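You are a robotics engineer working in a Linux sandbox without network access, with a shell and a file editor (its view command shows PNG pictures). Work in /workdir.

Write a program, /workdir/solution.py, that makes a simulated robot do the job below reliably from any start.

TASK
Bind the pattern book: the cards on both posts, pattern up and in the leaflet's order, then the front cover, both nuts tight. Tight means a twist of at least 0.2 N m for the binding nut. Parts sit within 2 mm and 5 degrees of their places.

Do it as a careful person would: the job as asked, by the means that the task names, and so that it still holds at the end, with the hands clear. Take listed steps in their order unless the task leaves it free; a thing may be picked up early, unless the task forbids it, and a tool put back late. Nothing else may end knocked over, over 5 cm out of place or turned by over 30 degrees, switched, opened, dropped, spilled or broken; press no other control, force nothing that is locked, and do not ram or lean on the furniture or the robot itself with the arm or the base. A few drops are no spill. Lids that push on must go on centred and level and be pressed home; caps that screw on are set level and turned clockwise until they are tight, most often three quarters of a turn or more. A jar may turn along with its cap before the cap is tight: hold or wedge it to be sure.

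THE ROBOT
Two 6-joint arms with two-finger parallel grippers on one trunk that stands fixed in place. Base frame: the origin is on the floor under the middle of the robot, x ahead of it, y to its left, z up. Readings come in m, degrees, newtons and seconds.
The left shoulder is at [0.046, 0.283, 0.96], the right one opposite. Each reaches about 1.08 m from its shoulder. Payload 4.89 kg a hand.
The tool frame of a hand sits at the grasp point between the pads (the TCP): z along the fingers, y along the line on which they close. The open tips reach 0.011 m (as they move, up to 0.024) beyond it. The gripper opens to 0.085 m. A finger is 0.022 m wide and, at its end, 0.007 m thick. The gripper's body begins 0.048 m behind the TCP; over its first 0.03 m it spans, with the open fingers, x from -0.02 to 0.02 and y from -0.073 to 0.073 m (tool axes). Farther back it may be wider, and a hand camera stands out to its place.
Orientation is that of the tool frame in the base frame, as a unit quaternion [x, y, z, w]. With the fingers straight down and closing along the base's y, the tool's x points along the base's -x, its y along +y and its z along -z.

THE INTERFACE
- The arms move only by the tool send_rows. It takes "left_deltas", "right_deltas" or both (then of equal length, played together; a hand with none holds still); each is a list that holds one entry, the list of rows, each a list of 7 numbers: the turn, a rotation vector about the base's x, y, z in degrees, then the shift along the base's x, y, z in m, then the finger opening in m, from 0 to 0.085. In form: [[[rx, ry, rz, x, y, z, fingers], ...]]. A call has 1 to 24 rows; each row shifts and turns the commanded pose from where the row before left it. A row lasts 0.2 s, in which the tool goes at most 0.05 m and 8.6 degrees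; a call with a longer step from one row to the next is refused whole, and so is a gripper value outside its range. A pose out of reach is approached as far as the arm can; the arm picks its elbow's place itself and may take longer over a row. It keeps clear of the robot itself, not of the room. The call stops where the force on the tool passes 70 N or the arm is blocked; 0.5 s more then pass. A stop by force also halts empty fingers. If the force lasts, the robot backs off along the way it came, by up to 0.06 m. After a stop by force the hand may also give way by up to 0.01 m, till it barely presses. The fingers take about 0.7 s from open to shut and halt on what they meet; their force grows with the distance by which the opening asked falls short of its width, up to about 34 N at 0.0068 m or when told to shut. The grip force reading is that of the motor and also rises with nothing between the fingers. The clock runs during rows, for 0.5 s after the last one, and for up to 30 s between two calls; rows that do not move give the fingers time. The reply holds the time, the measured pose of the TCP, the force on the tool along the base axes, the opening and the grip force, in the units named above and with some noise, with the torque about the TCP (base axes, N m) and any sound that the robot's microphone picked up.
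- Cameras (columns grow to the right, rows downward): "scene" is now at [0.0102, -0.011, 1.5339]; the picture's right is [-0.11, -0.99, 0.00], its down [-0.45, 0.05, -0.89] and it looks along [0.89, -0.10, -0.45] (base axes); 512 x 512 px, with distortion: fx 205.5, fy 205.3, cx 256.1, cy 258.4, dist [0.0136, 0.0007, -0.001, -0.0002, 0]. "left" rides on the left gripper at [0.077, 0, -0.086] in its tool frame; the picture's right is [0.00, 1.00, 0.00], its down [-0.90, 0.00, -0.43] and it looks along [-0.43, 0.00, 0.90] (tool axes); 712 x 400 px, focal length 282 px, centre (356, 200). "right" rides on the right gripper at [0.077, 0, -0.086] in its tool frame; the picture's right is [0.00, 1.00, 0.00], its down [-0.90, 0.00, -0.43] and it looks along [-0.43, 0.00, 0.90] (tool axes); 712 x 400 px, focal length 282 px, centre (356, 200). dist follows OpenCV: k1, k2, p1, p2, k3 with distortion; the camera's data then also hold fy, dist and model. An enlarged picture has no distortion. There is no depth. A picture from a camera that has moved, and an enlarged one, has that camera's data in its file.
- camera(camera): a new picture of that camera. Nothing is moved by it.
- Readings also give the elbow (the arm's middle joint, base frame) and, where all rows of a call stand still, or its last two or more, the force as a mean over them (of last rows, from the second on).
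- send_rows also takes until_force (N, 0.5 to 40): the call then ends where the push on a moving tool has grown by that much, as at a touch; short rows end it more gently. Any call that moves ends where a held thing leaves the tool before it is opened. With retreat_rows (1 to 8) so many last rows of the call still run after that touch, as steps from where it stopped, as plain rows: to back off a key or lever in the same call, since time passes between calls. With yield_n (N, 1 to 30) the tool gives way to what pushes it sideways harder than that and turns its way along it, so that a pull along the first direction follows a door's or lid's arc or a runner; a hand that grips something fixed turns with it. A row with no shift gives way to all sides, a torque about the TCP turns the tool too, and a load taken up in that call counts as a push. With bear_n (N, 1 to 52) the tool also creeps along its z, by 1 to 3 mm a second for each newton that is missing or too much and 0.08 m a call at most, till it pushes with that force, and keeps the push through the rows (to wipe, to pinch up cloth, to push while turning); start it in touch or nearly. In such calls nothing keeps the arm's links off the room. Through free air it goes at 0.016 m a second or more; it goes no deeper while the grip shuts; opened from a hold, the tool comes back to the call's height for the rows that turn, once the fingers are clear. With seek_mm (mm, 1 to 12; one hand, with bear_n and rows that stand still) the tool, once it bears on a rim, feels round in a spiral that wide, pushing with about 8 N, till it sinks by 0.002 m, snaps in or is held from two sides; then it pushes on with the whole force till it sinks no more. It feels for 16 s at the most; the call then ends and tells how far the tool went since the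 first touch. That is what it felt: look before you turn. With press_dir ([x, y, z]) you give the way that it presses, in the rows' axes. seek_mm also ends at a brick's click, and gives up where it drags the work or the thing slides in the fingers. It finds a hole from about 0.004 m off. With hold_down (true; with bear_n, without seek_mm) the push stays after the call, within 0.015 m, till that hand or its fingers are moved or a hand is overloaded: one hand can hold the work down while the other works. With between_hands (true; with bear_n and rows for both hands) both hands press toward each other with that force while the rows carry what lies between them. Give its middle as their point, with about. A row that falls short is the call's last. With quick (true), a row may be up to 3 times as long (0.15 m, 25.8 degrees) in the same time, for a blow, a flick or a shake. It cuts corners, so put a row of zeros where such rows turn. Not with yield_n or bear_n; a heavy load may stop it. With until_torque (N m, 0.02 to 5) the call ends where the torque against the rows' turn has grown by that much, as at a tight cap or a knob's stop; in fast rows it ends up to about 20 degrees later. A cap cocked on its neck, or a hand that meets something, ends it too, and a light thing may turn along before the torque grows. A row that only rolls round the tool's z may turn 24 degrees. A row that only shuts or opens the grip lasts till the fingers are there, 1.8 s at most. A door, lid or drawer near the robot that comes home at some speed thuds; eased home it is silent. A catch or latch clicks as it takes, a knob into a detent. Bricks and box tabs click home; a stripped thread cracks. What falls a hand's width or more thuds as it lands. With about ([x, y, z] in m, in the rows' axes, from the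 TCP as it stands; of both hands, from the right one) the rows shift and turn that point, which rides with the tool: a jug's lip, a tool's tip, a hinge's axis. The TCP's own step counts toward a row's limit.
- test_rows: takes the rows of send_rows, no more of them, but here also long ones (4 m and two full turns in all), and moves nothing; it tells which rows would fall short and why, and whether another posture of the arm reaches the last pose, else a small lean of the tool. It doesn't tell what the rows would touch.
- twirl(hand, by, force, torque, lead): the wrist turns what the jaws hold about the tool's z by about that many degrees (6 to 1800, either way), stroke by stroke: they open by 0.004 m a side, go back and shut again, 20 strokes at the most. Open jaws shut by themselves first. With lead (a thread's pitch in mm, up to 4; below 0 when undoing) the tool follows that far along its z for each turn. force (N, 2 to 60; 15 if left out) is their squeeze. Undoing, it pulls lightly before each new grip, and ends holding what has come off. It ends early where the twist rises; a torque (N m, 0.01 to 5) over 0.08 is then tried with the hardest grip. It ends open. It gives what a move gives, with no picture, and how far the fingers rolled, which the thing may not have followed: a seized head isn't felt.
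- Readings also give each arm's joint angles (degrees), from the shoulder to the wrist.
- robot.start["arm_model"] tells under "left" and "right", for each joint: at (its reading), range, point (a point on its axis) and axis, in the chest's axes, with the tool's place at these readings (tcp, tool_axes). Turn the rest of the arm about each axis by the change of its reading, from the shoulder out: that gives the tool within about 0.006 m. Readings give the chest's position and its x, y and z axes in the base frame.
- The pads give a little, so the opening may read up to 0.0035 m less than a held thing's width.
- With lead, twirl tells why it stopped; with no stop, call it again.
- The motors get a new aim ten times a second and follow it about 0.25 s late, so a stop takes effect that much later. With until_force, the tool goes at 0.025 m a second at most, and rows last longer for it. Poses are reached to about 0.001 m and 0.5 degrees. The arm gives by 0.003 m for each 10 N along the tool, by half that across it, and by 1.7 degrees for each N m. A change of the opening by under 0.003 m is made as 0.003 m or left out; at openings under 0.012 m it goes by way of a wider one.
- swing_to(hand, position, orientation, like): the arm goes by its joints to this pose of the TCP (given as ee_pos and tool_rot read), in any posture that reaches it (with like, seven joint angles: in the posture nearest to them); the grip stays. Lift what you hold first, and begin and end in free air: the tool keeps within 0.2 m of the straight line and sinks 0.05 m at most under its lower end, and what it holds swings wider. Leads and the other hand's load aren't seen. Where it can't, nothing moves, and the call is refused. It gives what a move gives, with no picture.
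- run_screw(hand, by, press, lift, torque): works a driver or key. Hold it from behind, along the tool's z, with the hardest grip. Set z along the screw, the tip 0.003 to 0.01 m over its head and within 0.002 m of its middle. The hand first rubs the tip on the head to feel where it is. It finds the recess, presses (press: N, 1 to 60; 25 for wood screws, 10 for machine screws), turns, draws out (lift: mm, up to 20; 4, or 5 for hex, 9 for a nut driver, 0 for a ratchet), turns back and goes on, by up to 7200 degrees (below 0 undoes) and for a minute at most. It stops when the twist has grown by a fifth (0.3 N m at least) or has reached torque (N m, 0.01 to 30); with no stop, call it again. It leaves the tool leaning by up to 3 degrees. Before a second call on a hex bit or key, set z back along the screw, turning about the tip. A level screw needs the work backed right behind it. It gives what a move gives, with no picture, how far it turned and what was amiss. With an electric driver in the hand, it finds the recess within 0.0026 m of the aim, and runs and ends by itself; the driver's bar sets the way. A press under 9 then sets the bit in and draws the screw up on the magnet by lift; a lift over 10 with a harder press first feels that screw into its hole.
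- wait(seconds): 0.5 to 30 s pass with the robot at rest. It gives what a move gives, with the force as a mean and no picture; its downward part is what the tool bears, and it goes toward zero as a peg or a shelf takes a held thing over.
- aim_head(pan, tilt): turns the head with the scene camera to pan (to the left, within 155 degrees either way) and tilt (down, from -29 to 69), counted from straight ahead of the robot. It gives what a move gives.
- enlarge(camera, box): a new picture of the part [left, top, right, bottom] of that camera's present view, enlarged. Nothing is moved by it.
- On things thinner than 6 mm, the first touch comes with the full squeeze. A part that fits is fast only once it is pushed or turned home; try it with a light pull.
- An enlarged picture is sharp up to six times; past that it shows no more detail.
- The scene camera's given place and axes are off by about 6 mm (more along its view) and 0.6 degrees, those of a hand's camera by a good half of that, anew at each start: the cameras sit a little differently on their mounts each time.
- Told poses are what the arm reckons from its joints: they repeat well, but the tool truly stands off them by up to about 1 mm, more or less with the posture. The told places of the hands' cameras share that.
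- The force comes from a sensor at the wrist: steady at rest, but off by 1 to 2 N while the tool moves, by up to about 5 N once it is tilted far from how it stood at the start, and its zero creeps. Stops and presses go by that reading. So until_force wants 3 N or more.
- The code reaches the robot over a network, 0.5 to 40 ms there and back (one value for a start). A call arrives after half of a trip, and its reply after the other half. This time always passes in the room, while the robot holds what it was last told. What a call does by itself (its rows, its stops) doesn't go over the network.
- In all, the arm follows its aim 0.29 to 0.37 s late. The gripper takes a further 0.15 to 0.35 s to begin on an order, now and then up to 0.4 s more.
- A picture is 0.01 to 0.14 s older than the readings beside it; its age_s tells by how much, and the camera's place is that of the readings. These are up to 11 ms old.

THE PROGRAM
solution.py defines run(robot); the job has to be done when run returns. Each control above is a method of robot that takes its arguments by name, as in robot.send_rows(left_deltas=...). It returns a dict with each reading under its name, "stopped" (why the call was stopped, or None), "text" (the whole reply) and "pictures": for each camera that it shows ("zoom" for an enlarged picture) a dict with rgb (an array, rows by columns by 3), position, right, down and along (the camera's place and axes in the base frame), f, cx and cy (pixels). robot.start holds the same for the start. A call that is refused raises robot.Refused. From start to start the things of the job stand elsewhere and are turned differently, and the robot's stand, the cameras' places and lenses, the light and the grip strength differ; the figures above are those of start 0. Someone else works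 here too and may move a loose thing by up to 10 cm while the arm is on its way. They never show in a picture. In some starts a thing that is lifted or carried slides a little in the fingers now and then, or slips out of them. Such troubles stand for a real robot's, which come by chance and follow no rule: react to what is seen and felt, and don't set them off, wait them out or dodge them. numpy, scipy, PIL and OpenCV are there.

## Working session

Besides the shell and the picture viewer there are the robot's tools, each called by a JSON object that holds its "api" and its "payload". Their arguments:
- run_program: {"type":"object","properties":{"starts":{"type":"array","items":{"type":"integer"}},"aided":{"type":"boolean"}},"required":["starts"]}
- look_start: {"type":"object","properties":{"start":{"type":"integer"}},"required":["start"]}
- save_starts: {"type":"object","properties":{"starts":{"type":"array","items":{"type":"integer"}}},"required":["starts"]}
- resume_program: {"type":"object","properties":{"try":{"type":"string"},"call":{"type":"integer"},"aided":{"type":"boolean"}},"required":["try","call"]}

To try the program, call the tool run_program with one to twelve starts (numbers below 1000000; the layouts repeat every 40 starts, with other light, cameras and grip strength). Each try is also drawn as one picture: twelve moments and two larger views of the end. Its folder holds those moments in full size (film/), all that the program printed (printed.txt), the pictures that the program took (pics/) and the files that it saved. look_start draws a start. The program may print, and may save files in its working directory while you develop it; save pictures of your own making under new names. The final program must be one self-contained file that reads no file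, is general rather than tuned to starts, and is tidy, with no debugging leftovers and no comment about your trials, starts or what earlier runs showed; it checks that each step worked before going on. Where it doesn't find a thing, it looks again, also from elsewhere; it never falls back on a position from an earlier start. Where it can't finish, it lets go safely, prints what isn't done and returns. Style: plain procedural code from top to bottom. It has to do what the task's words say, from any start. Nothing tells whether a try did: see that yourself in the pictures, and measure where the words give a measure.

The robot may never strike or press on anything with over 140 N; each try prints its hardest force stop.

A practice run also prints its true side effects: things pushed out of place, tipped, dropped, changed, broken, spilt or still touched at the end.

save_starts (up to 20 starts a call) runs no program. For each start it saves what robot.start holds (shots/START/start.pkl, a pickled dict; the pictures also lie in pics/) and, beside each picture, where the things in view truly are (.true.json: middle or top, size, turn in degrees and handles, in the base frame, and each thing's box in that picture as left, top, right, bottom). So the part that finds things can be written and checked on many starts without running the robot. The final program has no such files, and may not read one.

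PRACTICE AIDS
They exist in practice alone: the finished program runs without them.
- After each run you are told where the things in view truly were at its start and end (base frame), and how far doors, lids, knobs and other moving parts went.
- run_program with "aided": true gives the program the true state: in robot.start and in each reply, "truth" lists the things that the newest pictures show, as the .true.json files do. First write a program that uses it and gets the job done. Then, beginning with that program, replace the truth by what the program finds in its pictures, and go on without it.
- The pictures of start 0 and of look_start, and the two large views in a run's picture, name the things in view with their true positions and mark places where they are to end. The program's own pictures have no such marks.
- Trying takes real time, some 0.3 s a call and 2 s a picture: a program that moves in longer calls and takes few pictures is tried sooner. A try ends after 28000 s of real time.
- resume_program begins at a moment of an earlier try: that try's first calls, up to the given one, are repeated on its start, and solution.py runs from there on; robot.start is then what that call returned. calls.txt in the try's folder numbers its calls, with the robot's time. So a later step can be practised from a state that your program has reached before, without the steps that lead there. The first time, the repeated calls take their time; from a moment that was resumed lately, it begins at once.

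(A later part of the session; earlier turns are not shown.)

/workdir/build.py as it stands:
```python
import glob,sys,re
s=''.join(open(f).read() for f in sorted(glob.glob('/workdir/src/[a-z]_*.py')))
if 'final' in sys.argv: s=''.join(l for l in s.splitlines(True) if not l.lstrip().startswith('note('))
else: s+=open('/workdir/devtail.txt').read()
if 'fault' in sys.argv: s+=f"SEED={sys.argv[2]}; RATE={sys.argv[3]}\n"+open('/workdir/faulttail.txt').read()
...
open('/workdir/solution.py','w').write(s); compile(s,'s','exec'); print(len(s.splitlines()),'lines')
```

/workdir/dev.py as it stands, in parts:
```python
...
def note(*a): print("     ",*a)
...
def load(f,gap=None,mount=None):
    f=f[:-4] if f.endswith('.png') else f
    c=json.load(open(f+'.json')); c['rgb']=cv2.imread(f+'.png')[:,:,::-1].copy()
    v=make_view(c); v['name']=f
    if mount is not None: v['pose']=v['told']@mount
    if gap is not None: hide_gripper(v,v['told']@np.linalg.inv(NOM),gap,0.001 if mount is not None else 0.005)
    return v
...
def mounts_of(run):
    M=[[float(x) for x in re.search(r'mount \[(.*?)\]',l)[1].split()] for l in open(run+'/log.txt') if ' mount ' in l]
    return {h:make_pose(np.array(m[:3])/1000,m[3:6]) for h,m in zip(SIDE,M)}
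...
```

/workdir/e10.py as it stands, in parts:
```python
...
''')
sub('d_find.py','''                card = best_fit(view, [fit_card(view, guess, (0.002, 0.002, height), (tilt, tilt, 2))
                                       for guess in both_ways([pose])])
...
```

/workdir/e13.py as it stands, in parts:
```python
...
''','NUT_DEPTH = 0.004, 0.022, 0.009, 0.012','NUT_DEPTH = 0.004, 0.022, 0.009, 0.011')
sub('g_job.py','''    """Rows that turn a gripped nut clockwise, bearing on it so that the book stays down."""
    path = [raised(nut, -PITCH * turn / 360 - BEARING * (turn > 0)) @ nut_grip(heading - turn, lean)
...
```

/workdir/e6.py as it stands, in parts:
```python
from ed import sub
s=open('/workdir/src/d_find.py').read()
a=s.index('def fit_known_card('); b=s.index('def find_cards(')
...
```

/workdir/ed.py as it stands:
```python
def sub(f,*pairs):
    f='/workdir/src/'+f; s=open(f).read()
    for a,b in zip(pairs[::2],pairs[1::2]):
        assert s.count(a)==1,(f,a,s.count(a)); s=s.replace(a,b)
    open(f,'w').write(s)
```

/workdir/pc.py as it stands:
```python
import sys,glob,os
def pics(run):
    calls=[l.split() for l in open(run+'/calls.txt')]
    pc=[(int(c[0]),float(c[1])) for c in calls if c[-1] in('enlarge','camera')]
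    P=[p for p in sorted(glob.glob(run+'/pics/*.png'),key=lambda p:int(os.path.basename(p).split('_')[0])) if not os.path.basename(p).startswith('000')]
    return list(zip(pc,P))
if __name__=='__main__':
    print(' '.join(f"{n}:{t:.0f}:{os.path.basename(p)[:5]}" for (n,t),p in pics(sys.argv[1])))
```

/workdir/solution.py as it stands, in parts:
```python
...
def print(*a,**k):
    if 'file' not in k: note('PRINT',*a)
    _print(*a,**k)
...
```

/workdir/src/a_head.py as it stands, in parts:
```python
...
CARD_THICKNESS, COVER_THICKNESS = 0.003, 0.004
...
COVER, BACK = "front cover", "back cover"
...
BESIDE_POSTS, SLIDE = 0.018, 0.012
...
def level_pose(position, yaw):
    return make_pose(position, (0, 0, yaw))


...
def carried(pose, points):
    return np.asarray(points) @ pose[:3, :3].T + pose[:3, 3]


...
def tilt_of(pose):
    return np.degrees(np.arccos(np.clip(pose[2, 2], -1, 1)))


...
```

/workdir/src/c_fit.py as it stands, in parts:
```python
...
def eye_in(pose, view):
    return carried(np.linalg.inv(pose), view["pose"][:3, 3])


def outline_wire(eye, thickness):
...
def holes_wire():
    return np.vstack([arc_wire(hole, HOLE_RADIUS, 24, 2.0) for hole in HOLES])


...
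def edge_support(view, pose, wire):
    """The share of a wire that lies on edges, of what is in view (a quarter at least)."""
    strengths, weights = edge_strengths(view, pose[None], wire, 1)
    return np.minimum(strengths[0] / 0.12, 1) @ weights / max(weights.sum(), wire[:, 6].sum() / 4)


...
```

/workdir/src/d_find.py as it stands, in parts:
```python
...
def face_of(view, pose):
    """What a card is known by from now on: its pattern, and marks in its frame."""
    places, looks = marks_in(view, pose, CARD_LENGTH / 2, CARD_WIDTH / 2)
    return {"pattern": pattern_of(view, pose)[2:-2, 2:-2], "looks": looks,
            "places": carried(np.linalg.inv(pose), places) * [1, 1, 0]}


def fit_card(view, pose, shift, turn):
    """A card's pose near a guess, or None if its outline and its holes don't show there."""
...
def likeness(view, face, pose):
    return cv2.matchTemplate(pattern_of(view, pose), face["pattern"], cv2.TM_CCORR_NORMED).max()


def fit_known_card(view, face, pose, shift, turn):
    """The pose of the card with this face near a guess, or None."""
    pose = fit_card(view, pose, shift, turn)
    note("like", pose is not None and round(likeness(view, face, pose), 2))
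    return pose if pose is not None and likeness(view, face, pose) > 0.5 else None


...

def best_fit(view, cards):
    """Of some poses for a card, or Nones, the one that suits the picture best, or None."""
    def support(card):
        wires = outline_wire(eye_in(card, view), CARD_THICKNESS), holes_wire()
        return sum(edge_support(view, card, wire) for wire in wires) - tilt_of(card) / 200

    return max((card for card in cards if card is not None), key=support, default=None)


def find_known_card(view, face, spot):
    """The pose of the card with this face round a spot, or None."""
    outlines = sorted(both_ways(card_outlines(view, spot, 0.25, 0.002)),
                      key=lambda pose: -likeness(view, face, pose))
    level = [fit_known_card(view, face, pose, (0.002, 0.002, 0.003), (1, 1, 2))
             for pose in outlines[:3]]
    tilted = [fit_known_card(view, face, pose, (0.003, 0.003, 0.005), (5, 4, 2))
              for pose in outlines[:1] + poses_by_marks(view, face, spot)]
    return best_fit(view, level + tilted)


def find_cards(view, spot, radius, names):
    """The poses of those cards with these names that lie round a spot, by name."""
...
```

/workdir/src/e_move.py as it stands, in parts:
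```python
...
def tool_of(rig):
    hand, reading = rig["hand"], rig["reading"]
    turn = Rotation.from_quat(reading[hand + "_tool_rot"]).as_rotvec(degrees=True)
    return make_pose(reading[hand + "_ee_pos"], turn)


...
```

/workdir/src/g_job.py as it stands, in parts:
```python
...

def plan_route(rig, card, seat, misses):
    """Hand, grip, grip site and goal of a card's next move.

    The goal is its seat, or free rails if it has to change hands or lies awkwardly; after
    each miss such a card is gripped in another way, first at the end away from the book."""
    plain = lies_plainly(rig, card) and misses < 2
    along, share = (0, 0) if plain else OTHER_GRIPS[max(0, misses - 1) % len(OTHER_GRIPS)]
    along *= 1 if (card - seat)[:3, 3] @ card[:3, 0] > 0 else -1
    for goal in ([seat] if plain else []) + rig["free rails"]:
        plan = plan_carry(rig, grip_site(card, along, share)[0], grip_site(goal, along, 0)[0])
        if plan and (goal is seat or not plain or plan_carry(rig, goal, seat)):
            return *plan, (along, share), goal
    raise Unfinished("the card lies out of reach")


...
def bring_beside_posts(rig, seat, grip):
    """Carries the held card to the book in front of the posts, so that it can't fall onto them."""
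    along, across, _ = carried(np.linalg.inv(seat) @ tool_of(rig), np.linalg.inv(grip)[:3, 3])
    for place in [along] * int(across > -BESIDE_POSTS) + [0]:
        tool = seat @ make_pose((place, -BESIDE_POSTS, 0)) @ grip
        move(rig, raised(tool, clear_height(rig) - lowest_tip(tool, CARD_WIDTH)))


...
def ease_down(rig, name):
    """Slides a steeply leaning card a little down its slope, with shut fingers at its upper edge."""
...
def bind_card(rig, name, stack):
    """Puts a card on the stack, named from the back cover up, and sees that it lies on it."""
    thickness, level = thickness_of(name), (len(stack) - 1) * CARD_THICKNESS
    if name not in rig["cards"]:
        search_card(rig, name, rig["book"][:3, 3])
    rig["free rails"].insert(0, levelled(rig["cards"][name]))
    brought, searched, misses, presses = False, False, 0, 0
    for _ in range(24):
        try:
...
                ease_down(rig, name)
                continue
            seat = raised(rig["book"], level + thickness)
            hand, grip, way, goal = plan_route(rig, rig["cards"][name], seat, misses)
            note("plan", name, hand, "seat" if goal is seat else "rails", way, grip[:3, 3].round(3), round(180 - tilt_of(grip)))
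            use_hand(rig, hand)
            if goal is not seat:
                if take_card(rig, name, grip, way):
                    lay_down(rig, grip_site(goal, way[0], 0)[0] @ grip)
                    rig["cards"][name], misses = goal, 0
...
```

View /workdir/pics/m.png

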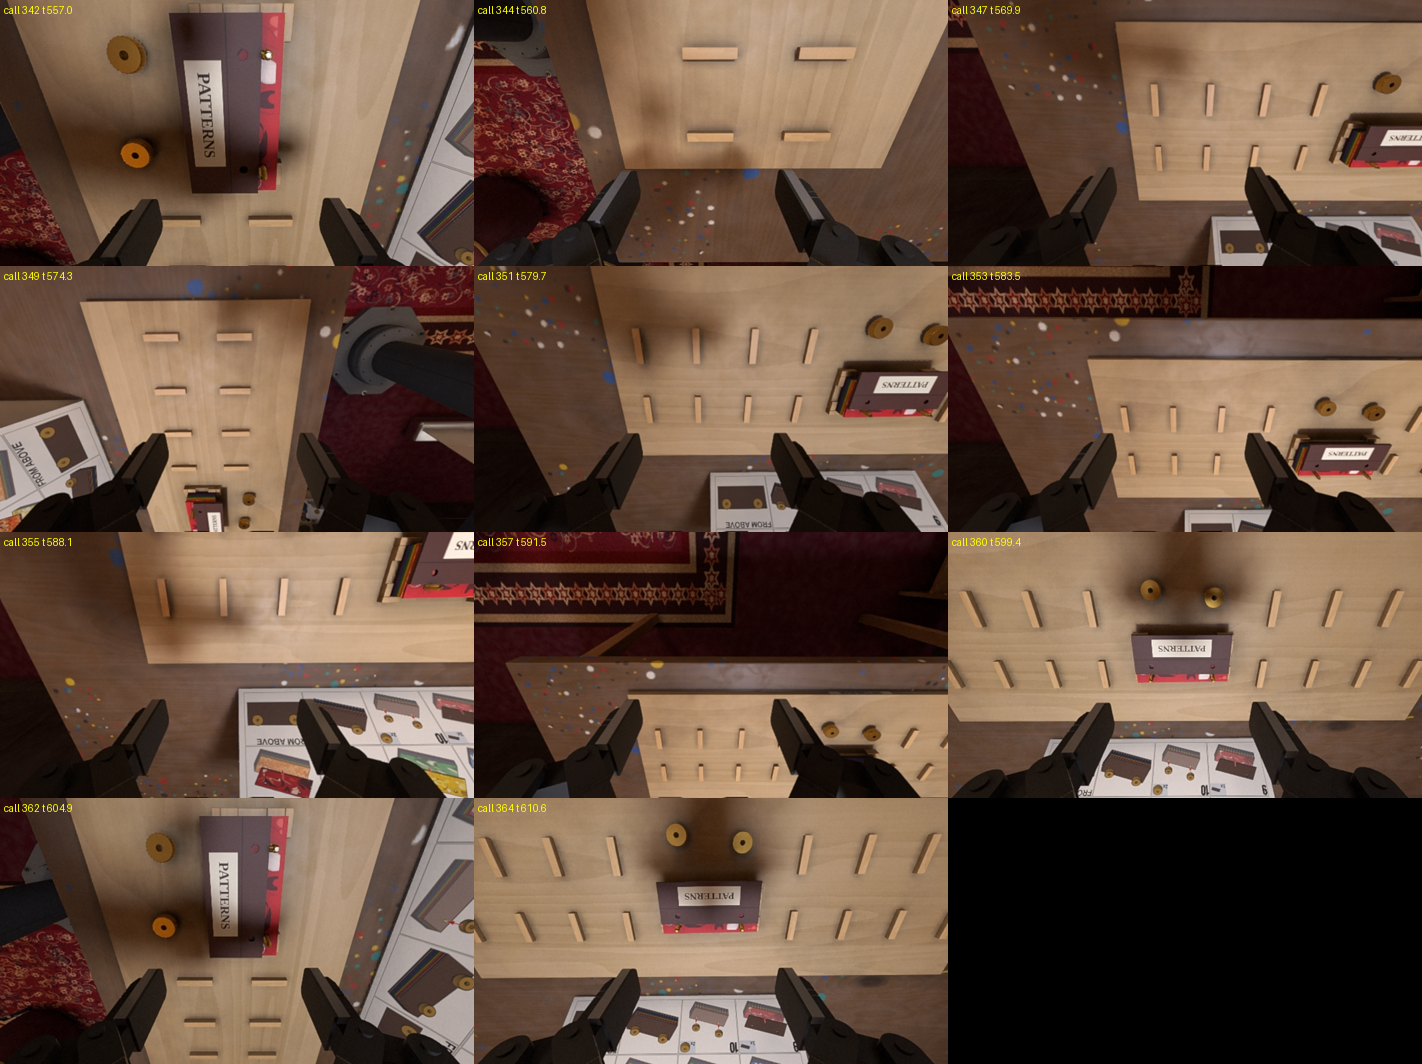

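```bash
cd /workdir && python3 - <<'E'
from ed import sub
sub('d_find.py', '''def fit_known_card(view, face, pose, shift, turn):
    """The pose of the card with this face near a guess, or None."""
    pose = fit_card(view, pose, shift, turn)
    note("like", pose is not None and round(likeness(view, face, pose), 2))
    return pose if pose is not None and likeness(view, face, pose) > 0.5 else None
''', '''def best_fit(view, cards):
    """Of some poses for a card, or Nones, the one that suits the picture best, or None."""
    def support(card):
        wires = outline_wire(eye_in(card, view), CARD_THICKNESS), holes_wire()
        return sum(edge_support(view, card, wire) for wire in wires) - tilt_of(card) / 200

    return max((card for card in cards if card is not None), key=support, default=None)


def fit_known_card(view, face, pose, shift, turn):
    """The pose of the card with this face near a guess, or None.

    It is also sought narrowly, since edges beside the card can draw a wide search off."""
    pose = best_fit(view, [fit_card(view, pose, *share * np.array([shift, turn]))
                           for share in (1, 0.3)])
    note("like", pose is not None and round(likeness(view, face, pose), 2))
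    return pose if pose is not None and likeness(view, face, pose) > 0.5 else None
''')
s=open('src/d_find.py').read()
i=s.rindex('def best_fit('); j=s.index('def find_known_card')
open('src/d_find.py','w').write(s[:i]+s[j:])
E
cat > t20.py <<'E'
from dev import *
import dev
from pc import pics
run='runs/035_start242'; M=mounts_of(run); P={n:p for (n,t),p in pics(run)}
q=dev.note; dev.note=lambda *a:None
v=load([p for p in P.values() if p.endswith('right.png')][3],0.085,M['right'])
c=find_cards(v,np.array([0.78,-0.02,0.764]),0.3,[COVER])[COVER]; face=face_of(v,c)
for n in (360,362,364,366,368):
    hand='left' if P[n].endswith('left.png') else 'right'
    v=load(P[n],0.085,M[hand]); t=time.time()
    a=fit_known_card(v,face,level_pose((0.7851,0.179,0.7874),-89.5),(0.002,0.002,0.0015),(2,2,1)); t1=time.time()-t
    b=find_known_card(v,face,np.array([0.785,0.18,0.764]))
    print(n,[None if x is None else (x[:3,3].round(4),round(tilt_of(x),1)) for x in (a,b)],round(t1,2),round(time.time()-t-t1,2))
E
python3 t20.py
```

```text
360 [(array([0.7851, 0.179 , 0.7874]), np.float64(0.4)), (array([0.7851, 0.179 , 0.7874]), np.float64(0.6))] 0.8 4.77
362 [(array([0.7851, 0.1796, 0.788 ]), np.float64(0.0)), (array([0.7851, 0.1795, 0.7882]), np.float64(0.4))] 0.57 4.29
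364 [(array([0.7847, 0.1794, 0.7875]), np.float64(0.6)), (array([0.7845, 0.1791, 0.788 ]), np.float64(1.5))] 1.06 3.82
366 [(array([0.7849, 0.18  , 0.7878]), np.float64(0.4)), (array([0.7849, 0.1801, 0.7872]), np.float64(1.0))] 0.56 2.92
368 [(array([0.7848, 0.1793, 0.7874]), np.float64(0.5)), (array([0.7847, 0.1791, 0.7877]), np.float64(1.0))] 0.68 3.85
```

```bash
cd /workdir && python3 - <<'E'
from ed import sub
sub('g_job.py', '''    along, across, _ = carried(np.linalg.inv(seat) @ tool_of(rig), np.linalg.inv(grip)[:3, 3])
    for place in [along] * int(across > -BESIDE_POSTS) + [0]:
''', '''    along, across, _ = (np.linalg.inv(seat) @ tool_of(rig) @ np.linalg.inv(grip))[:3, 3]
    for place in (along, 0) if across > -BESIDE_POSTS else (0,):
''', '''            if abs(rig["cards"][name][2, 1]) > 0.5 and misses < 4:
                ease_down(rig, name)
''', '''            if leans_steeply(rig["cards"][name]) and misses < 4:
                misses += 1
                ease_down(rig, name)
''', '''def plan_route(rig, card, seat, misses):''', '''def leans_steeply(card):
    """Whether a card stands on a long edge, too steeply to be gripped by its edges."""
    return abs(card[2, 1]) > np.sin(np.radians(30))


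def plan_route(rig, card, seat, misses):''')
E
python3 build.py final; python3 lint.py | grep -v shadows; python3 build.py near 2 0.7
```

```text
1386 lines
unused top ['run']
ease_down unused {'stopped'}
1087 long
triple blanks 0 []
1477 lines
```

{"api": "run_program", "payload": {"starts": [242,248,250,253], "aided": true}}

```text
start 242: the program ran to its end; ended at 436 s after 233 calls; force stops 0; side effects: none; picture: runs/036_start242/film.png
truly, at the start (base frame, m): black pattern card middle [0.731, 0.015, 0.762], turned -90.0 degrees; purple pattern card middle [0.831, 0.505, 0.762], turned -90.0 degrees; blue pattern card middle [0.831, -0.145, 0.762], turned -90.0 degrees; green pattern card middle [0.731, 0.345, 0.762], turned -90.0 degrees; yellow pattern card middle [0.831, 0.015, 0.762], turned -90.0 degrees; orange pattern card middle [0.731, 0.505, 0.762], turned -90.0 degrees; red pattern card middle [0.831, 0.345, 0.762], turned -90.0 degrees; front cover middle [0.731, -0.145, 0.763], turned -90.0 degrees; binding nut middle [0.715, 0.221, 0.76], turned -105.0 degrees; binding nut middle [0.706, 0.14, 0.76], turned -90.0 degrees; back cover middle [0.801, 0.18, 0.783], turned -90.0 degrees; kit board middle [0.781, 0.18, 0.752], turned -90.0 degrees
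truly, at the end (base frame, m): black pattern card middle [0.774, 0.03, 0.759], turned -89.0 degrees; purple pattern card middle [0.831, 0.505, 0.762], turned -90.0 degrees; blue pattern card middle [0.831, -0.145, 0.762], turned -90.0 degrees; green pattern card middle [0.731, 0.345, 0.762], turned -90.0 degrees; yellow pattern card middle [0.824, 0.015, 0.762], turned -90.0 degrees; orange pattern card middle [0.731, 0.505, 0.762], turned -90.0 degrees; red pattern card middle [0.831, 0.345, 0.762], turned -90.0 degrees; front cover middle [0.731, -0.145, 0.763], turned -90.0 degrees; binding nut middle [0.715, 0.221, 0.76], turned -105.0 degrees; binding nut middle [0.706, 0.14, 0.76], turned -90.0 degrees
black: injected drop
black: the fingers didn't close on the thing
black: the fingers didn't close on the thing
black: the fingers didn't close on the thing
black: the fingers didn't close on the thing
black: the fingers didn't close on the thing
black: the fingers didn't close on the thing
black: the fingers didn't close on the thing
black: the fingers didn't close on the thing
black: the fingers didn't close on the thing
black: the fingers didn't close on the thing
black: the fingers didn't close on the thing
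black: the fingers didn't close on the thing
black: the fingers didn't close on the thing
black: the fingers didn't close on the thing
black: the fingers didn't close on the thing
Giving up: the black doesn't get onto the posts. Not done: black, red, orange, yellow, green, blue, purple, front cover, first nut, second nut.
time 436.2

start 248: the program ran to its end; ended at 1516 s after 871 calls; force stops 0; side effects: none; picture: runs/036_start248/film.png
truly, at the start (base frame, m): black pattern card middle [0.831, -0.085, 0.762], turned -90.0 degrees; purple pattern card middle [0.931, 0.405, 0.762], turned -90.0 degrees; blue pattern card middle [0.931, -0.245, 0.762], turned -90.0 degrees; green pattern card middle [0.831, 0.245, 0.762], turned -90.0 degrees; yellow pattern card middle [0.931, -0.085, 0.762], turned -90.0 degrees; orange pattern card middle [0.831, 0.405, 0.762], turned -90.0 degrees; red pattern card middle [0.931, 0.245, 0.762], turned -90.0 degrees; front cover middle [0.831, -0.245, 0.763], turned -90.0 degrees; binding nut middle [0.806, 0.12, 0.76], turned -90.0 degrees; binding nut middle [0.823, 0.032, 0.76], turned -151.0 degrees
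truly, at the end (base frame, m): black pattern card middle [0.901, 0.08, 0.766], turned -90.0 degrees; purple pattern card middle [0.901, 0.08, 0.769], turned -91.0 degrees; blue pattern card middle [0.9, 0.08, 0.772], turned -91.0 degrees; green pattern card middle [0.901, 0.081, 0.775], turned -90.0 degrees; yellow pattern card middle [0.9, 0.08, 0.778], turned -90.0 degrees; orange pattern card middle [0.9, 0.08, 0.781], turned -90.0 degrees; red pattern card middle [0.901, 0.081, 0.784], turned -90.0 degrees; front cover middle [0.901, 0.081, 0.788], turned -90.0 degrees; binding nut middle [0.916, 0.038, 0.797], turned -119.0 degrees; binding nut middle [0.917, 0.122, 0.797], turned -176.0 degrees
black: injected drop
purple: injected drop
blue: injected drop
green: injected drop
green: the fingers didn't close on the thing
green: the fingers didn't close on the thing
green: the fingers didn't close on the thing
green: the fingers didn't close on the thing
yellow: injected drop
orange: injected drop
red: injected drop
front cover: injected drop
The book is bound: black, purple, blue, green, yellow, orange, red, front cover, both nuts tight.
time 1516.5

start 250: the program ran to its end; ended at 1181 s after 675 calls; force stops 0; side effects: none; picture: runs/036_start250/film.png
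truly, at the start (base frame, m): black pattern card middle [0.731, 0.015, 0.762], turned -90.0 degrees; purple pattern card middle [0.831, 0.505, 0.762], turned -90.0 degrees; blue pattern card middle [0.831, -0.145, 0.762], turned -90.0 degrees; green pattern card middle [0.731, 0.345, 0.762], turned -90.0 degrees; yellow pattern card middle [0.831, 0.015, 0.762], turned -90.0 degrees; orange pattern card middle [0.731, 0.505, 0.762], turned -90.0 degrees; red pattern card middle [0.831, 0.345, 0.762], turned -90.0 degrees; front cover middle [0.731, -0.145, 0.763], turned -90.0 degrees; binding nut middle [0.706, 0.22, 0.76], turned -90.0 degrees; binding nut middle [0.706, 0.14, 0.76], turned -90.0 degrees; kit board middle [0.781, 0.18, 0.752], turned -90.0 degrees; back cover middle [0.801, 0.18, 0.783], turned -90.0 degrees
truly, at the end (base frame, m): black pattern card middle [0.801, 0.181, 0.766], turned -91.0 degrees; purple pattern card middle [0.801, 0.18, 0.769], turned -91.0 degrees; blue pattern card middle [0.801, 0.181, 0.772], turned -91.0 degrees; green pattern card middle [0.8, 0.18, 0.775], turned -91.0 degrees; yellow pattern card middle [0.8, 0.18, 0.778], turned -91.0 degrees; orange pattern card middle [0.801, 0.18, 0.781], turned -90.0 degrees; red pattern card middle [0.801, 0.18, 0.784], turned -90.0 degrees; front cover middle [0.801, 0.18, 0.788], turned -90.0 degrees; binding nut middle [0.817, 0.138, 0.797], turned -121.0 degrees; binding nut middle [0.817, 0.222, 0.797], turned -119.0 degrees
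black: injected drop
purple: injected drop
blue: injected drop
green: injected drop
yellow: injected drop
orange: injected drop
red: injected drop
front cover: injected drop
The book is bound: black, purple, blue, green, yellow, orange, red, front cover, both nuts tight.
time 1180.9

start 253: the program ran to its end; ended at 1352 s after 755 calls; force stops 0; side effects: none; picture: runs/036_start253/film.png
truly, at the start (base frame, m): black pattern card middle [0.781, -0.135, 0.762], turned -90.0 degrees; purple pattern card middle [0.881, 0.355, 0.762], turned -90.0 degrees; blue pattern card middle [0.881, -0.295, 0.762], turned -90.0 degrees; green pattern card middle [0.781, 0.195, 0.762], turned -90.0 degrees; yellow pattern card middle [0.881, -0.135, 0.762], turned -90.0 degrees; orange pattern card middle [0.781, 0.355, 0.762], turned -90.0 degrees; red pattern card middle [0.881, 0.195, 0.762], turned -90.0 degrees; front cover middle [0.781, -0.295, 0.763], turned -90.0 degrees; binding nut middle [0.741, 0.055, 0.76], turned -13.0 degrees; binding nut middle [0.756, -0.01, 0.76], turned -90.0 degrees
truly, at the end (base frame, m): black pattern card middle [0.85, 0.029, 0.766], turned -90.0 degrees; purple pattern card middle [0.85, 0.03, 0.769], turned -91.0 degrees; blue pattern card middle [0.851, 0.03, 0.772], turned -91.0 degrees; green pattern card middle [0.851, 0.03, 0.775], turned -91.0 degrees; yellow pattern card middle [0.85, 0.03, 0.778], turned -91.0 degrees; orange pattern card middle [0.851, 0.03, 0.781], turned -91.0 degrees; red pattern card middle [0.851, 0.03, 0.784], turned -91.0 degrees; front cover middle [0.85, 0.03, 0.788], turned -90.0 degrees; binding nut middle [0.866, -0.013, 0.797], turned -43.0 degrees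; binding nut middle [0.867, 0.071, 0.797], turned -113.0 degrees
black: injected drop
purple: injected drop
blue: injected drop
green: injected drop
green: the fingers didn't close on the thing
yellow: injected drop
orange: injected drop
red: injected drop
front cover: injected drop
The book is bound: black, purple, blue, green, yellow, orange, red, front cover, both nuts tight.
time 1352.0
```

```bash
cd /workdir && ls && wc -l src/*.py && cat build.py && cat lint.py
```

```text
audit.py
book.pkl
build.py
dev.py
devtail.txt
dropsum.py
e1.py
e10.py
e11.py
e12.py
e13.py
e2.py
e3.py
e4.py
e5.py
e6.py
e7.py
e8.py
e9.py
ed.py
elb.txt
exp.py
exp_aided.py
faulttail.txt
final_v1.py
final_v2.py
kin.py
lg.sh
lib0.py
lint.py
meas.py
mkbook.py
mkresume.py
mnt.py
mont.py
neartail.txt
nuteval.py
nuteval2.py
nutset.pkl
nutset.py
pc.py
pics
r16.pkl
resumetail.txt
runs
seq.py
shots
solution.py
src
src_bak1
src_bak2
src_bak3
start0
t1.py
t10.py
t11.py
t12.py
t13.py
t14.py
t15.py
t16.py
t17.py
t18.py
t19.py
t2.py
t20.py
t3.py
t4.py
t5.py
t6.py
t7.py
t8.py
t9.py
  107 src/a_head.py
  119 src/b_views.py
  165 src/c_fit.py
  204 src/d_find.py
  195 src/e_move.py
  142 src/f_look.py
  483 src/g_job.py
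 1415 total
import glob,sys,re
s=''.join(open(f).read() for f in sorted(glob.glob('/workdir/src/[a-z]_*.py')))
if 'final' in sys.argv: s=''.join(l for l in s.splitlines(True) if not l.lstrip().startswith('note('))
else: s+=open('/workdir/devtail.txt').read()
if 'fault' in sys.argv: s+=f"SEED={sys.argv[2]}; RATE={sys.argv[3]}\n"+open('/workdir/faulttail.txt').read()
if 'near' in sys.argv: s+=f"SEED={sys.argv[2]}; SHARE={sys.argv[3]}\n"+open('/workdir/neartail.txt').read()
open('/workdir/solution.py','w').write(s); compile(s,'s','exec'); print(len(s.splitlines()),'lines')
import ast,builtins,collections
s=open('solution.py').read(); t=ast.parse(s)
loads=collections.Counter(n.id for n in ast.walk(t) if isinstance(n,ast.Name) and isinstance(n.ctx,ast.Load))
top=set()
for n in t.body:
    if isinstance(n,(ast.FunctionDef,ast.ClassDef)): top.add(n.name)
    elif isinstance(n,ast.Assign): top|={x.id for x in ast.walk(n) if isinstance(x,ast.Name) and isinstance(x.ctx,ast.Store)}
    elif isinstance(n,(ast.Import,ast.ImportFrom)): top|={a.asname or a.name for a in n.names}
print('unused top',[x for x in top if not loads[x]])
for f in t.body:
    if isinstance(f,ast.FunctionDef):
        st={x.id for x in ast.walk(f) if isinstance(x,ast.Name) and isinstance(x.ctx,ast.Store)}|{a.arg for a in ast.walk(f) if isinstance(a,ast.arg)}|{x.name for x in ast.walk(f) if isinstance(x,(ast.FunctionDef,ast.ExceptHandler)) and x is not f and x.name}
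        ld={x.id for x in ast.walk(f) if isinstance(x,ast.Name) and isinstance(x.ctx,ast.Load)}
        if st-ld-{'_'}: print(f.name,'unused',st-ld-{'_'})
        if ld-st-top-set(dir(builtins)): print(f.name,'undefined',ld-st-top-set(dir(builtins)))
        if st&top: print(f.name,'shadows',st&top)
for i,l in enumerate(s.splitlines(),1):
    if len(l)>100 or l!=l.rstrip(): print(i,'long')
print('triple blanks',s.count('\n\n\n\n'), [w for w in ('note','truth','open(','start 0','trial','debug') if w in s])
```

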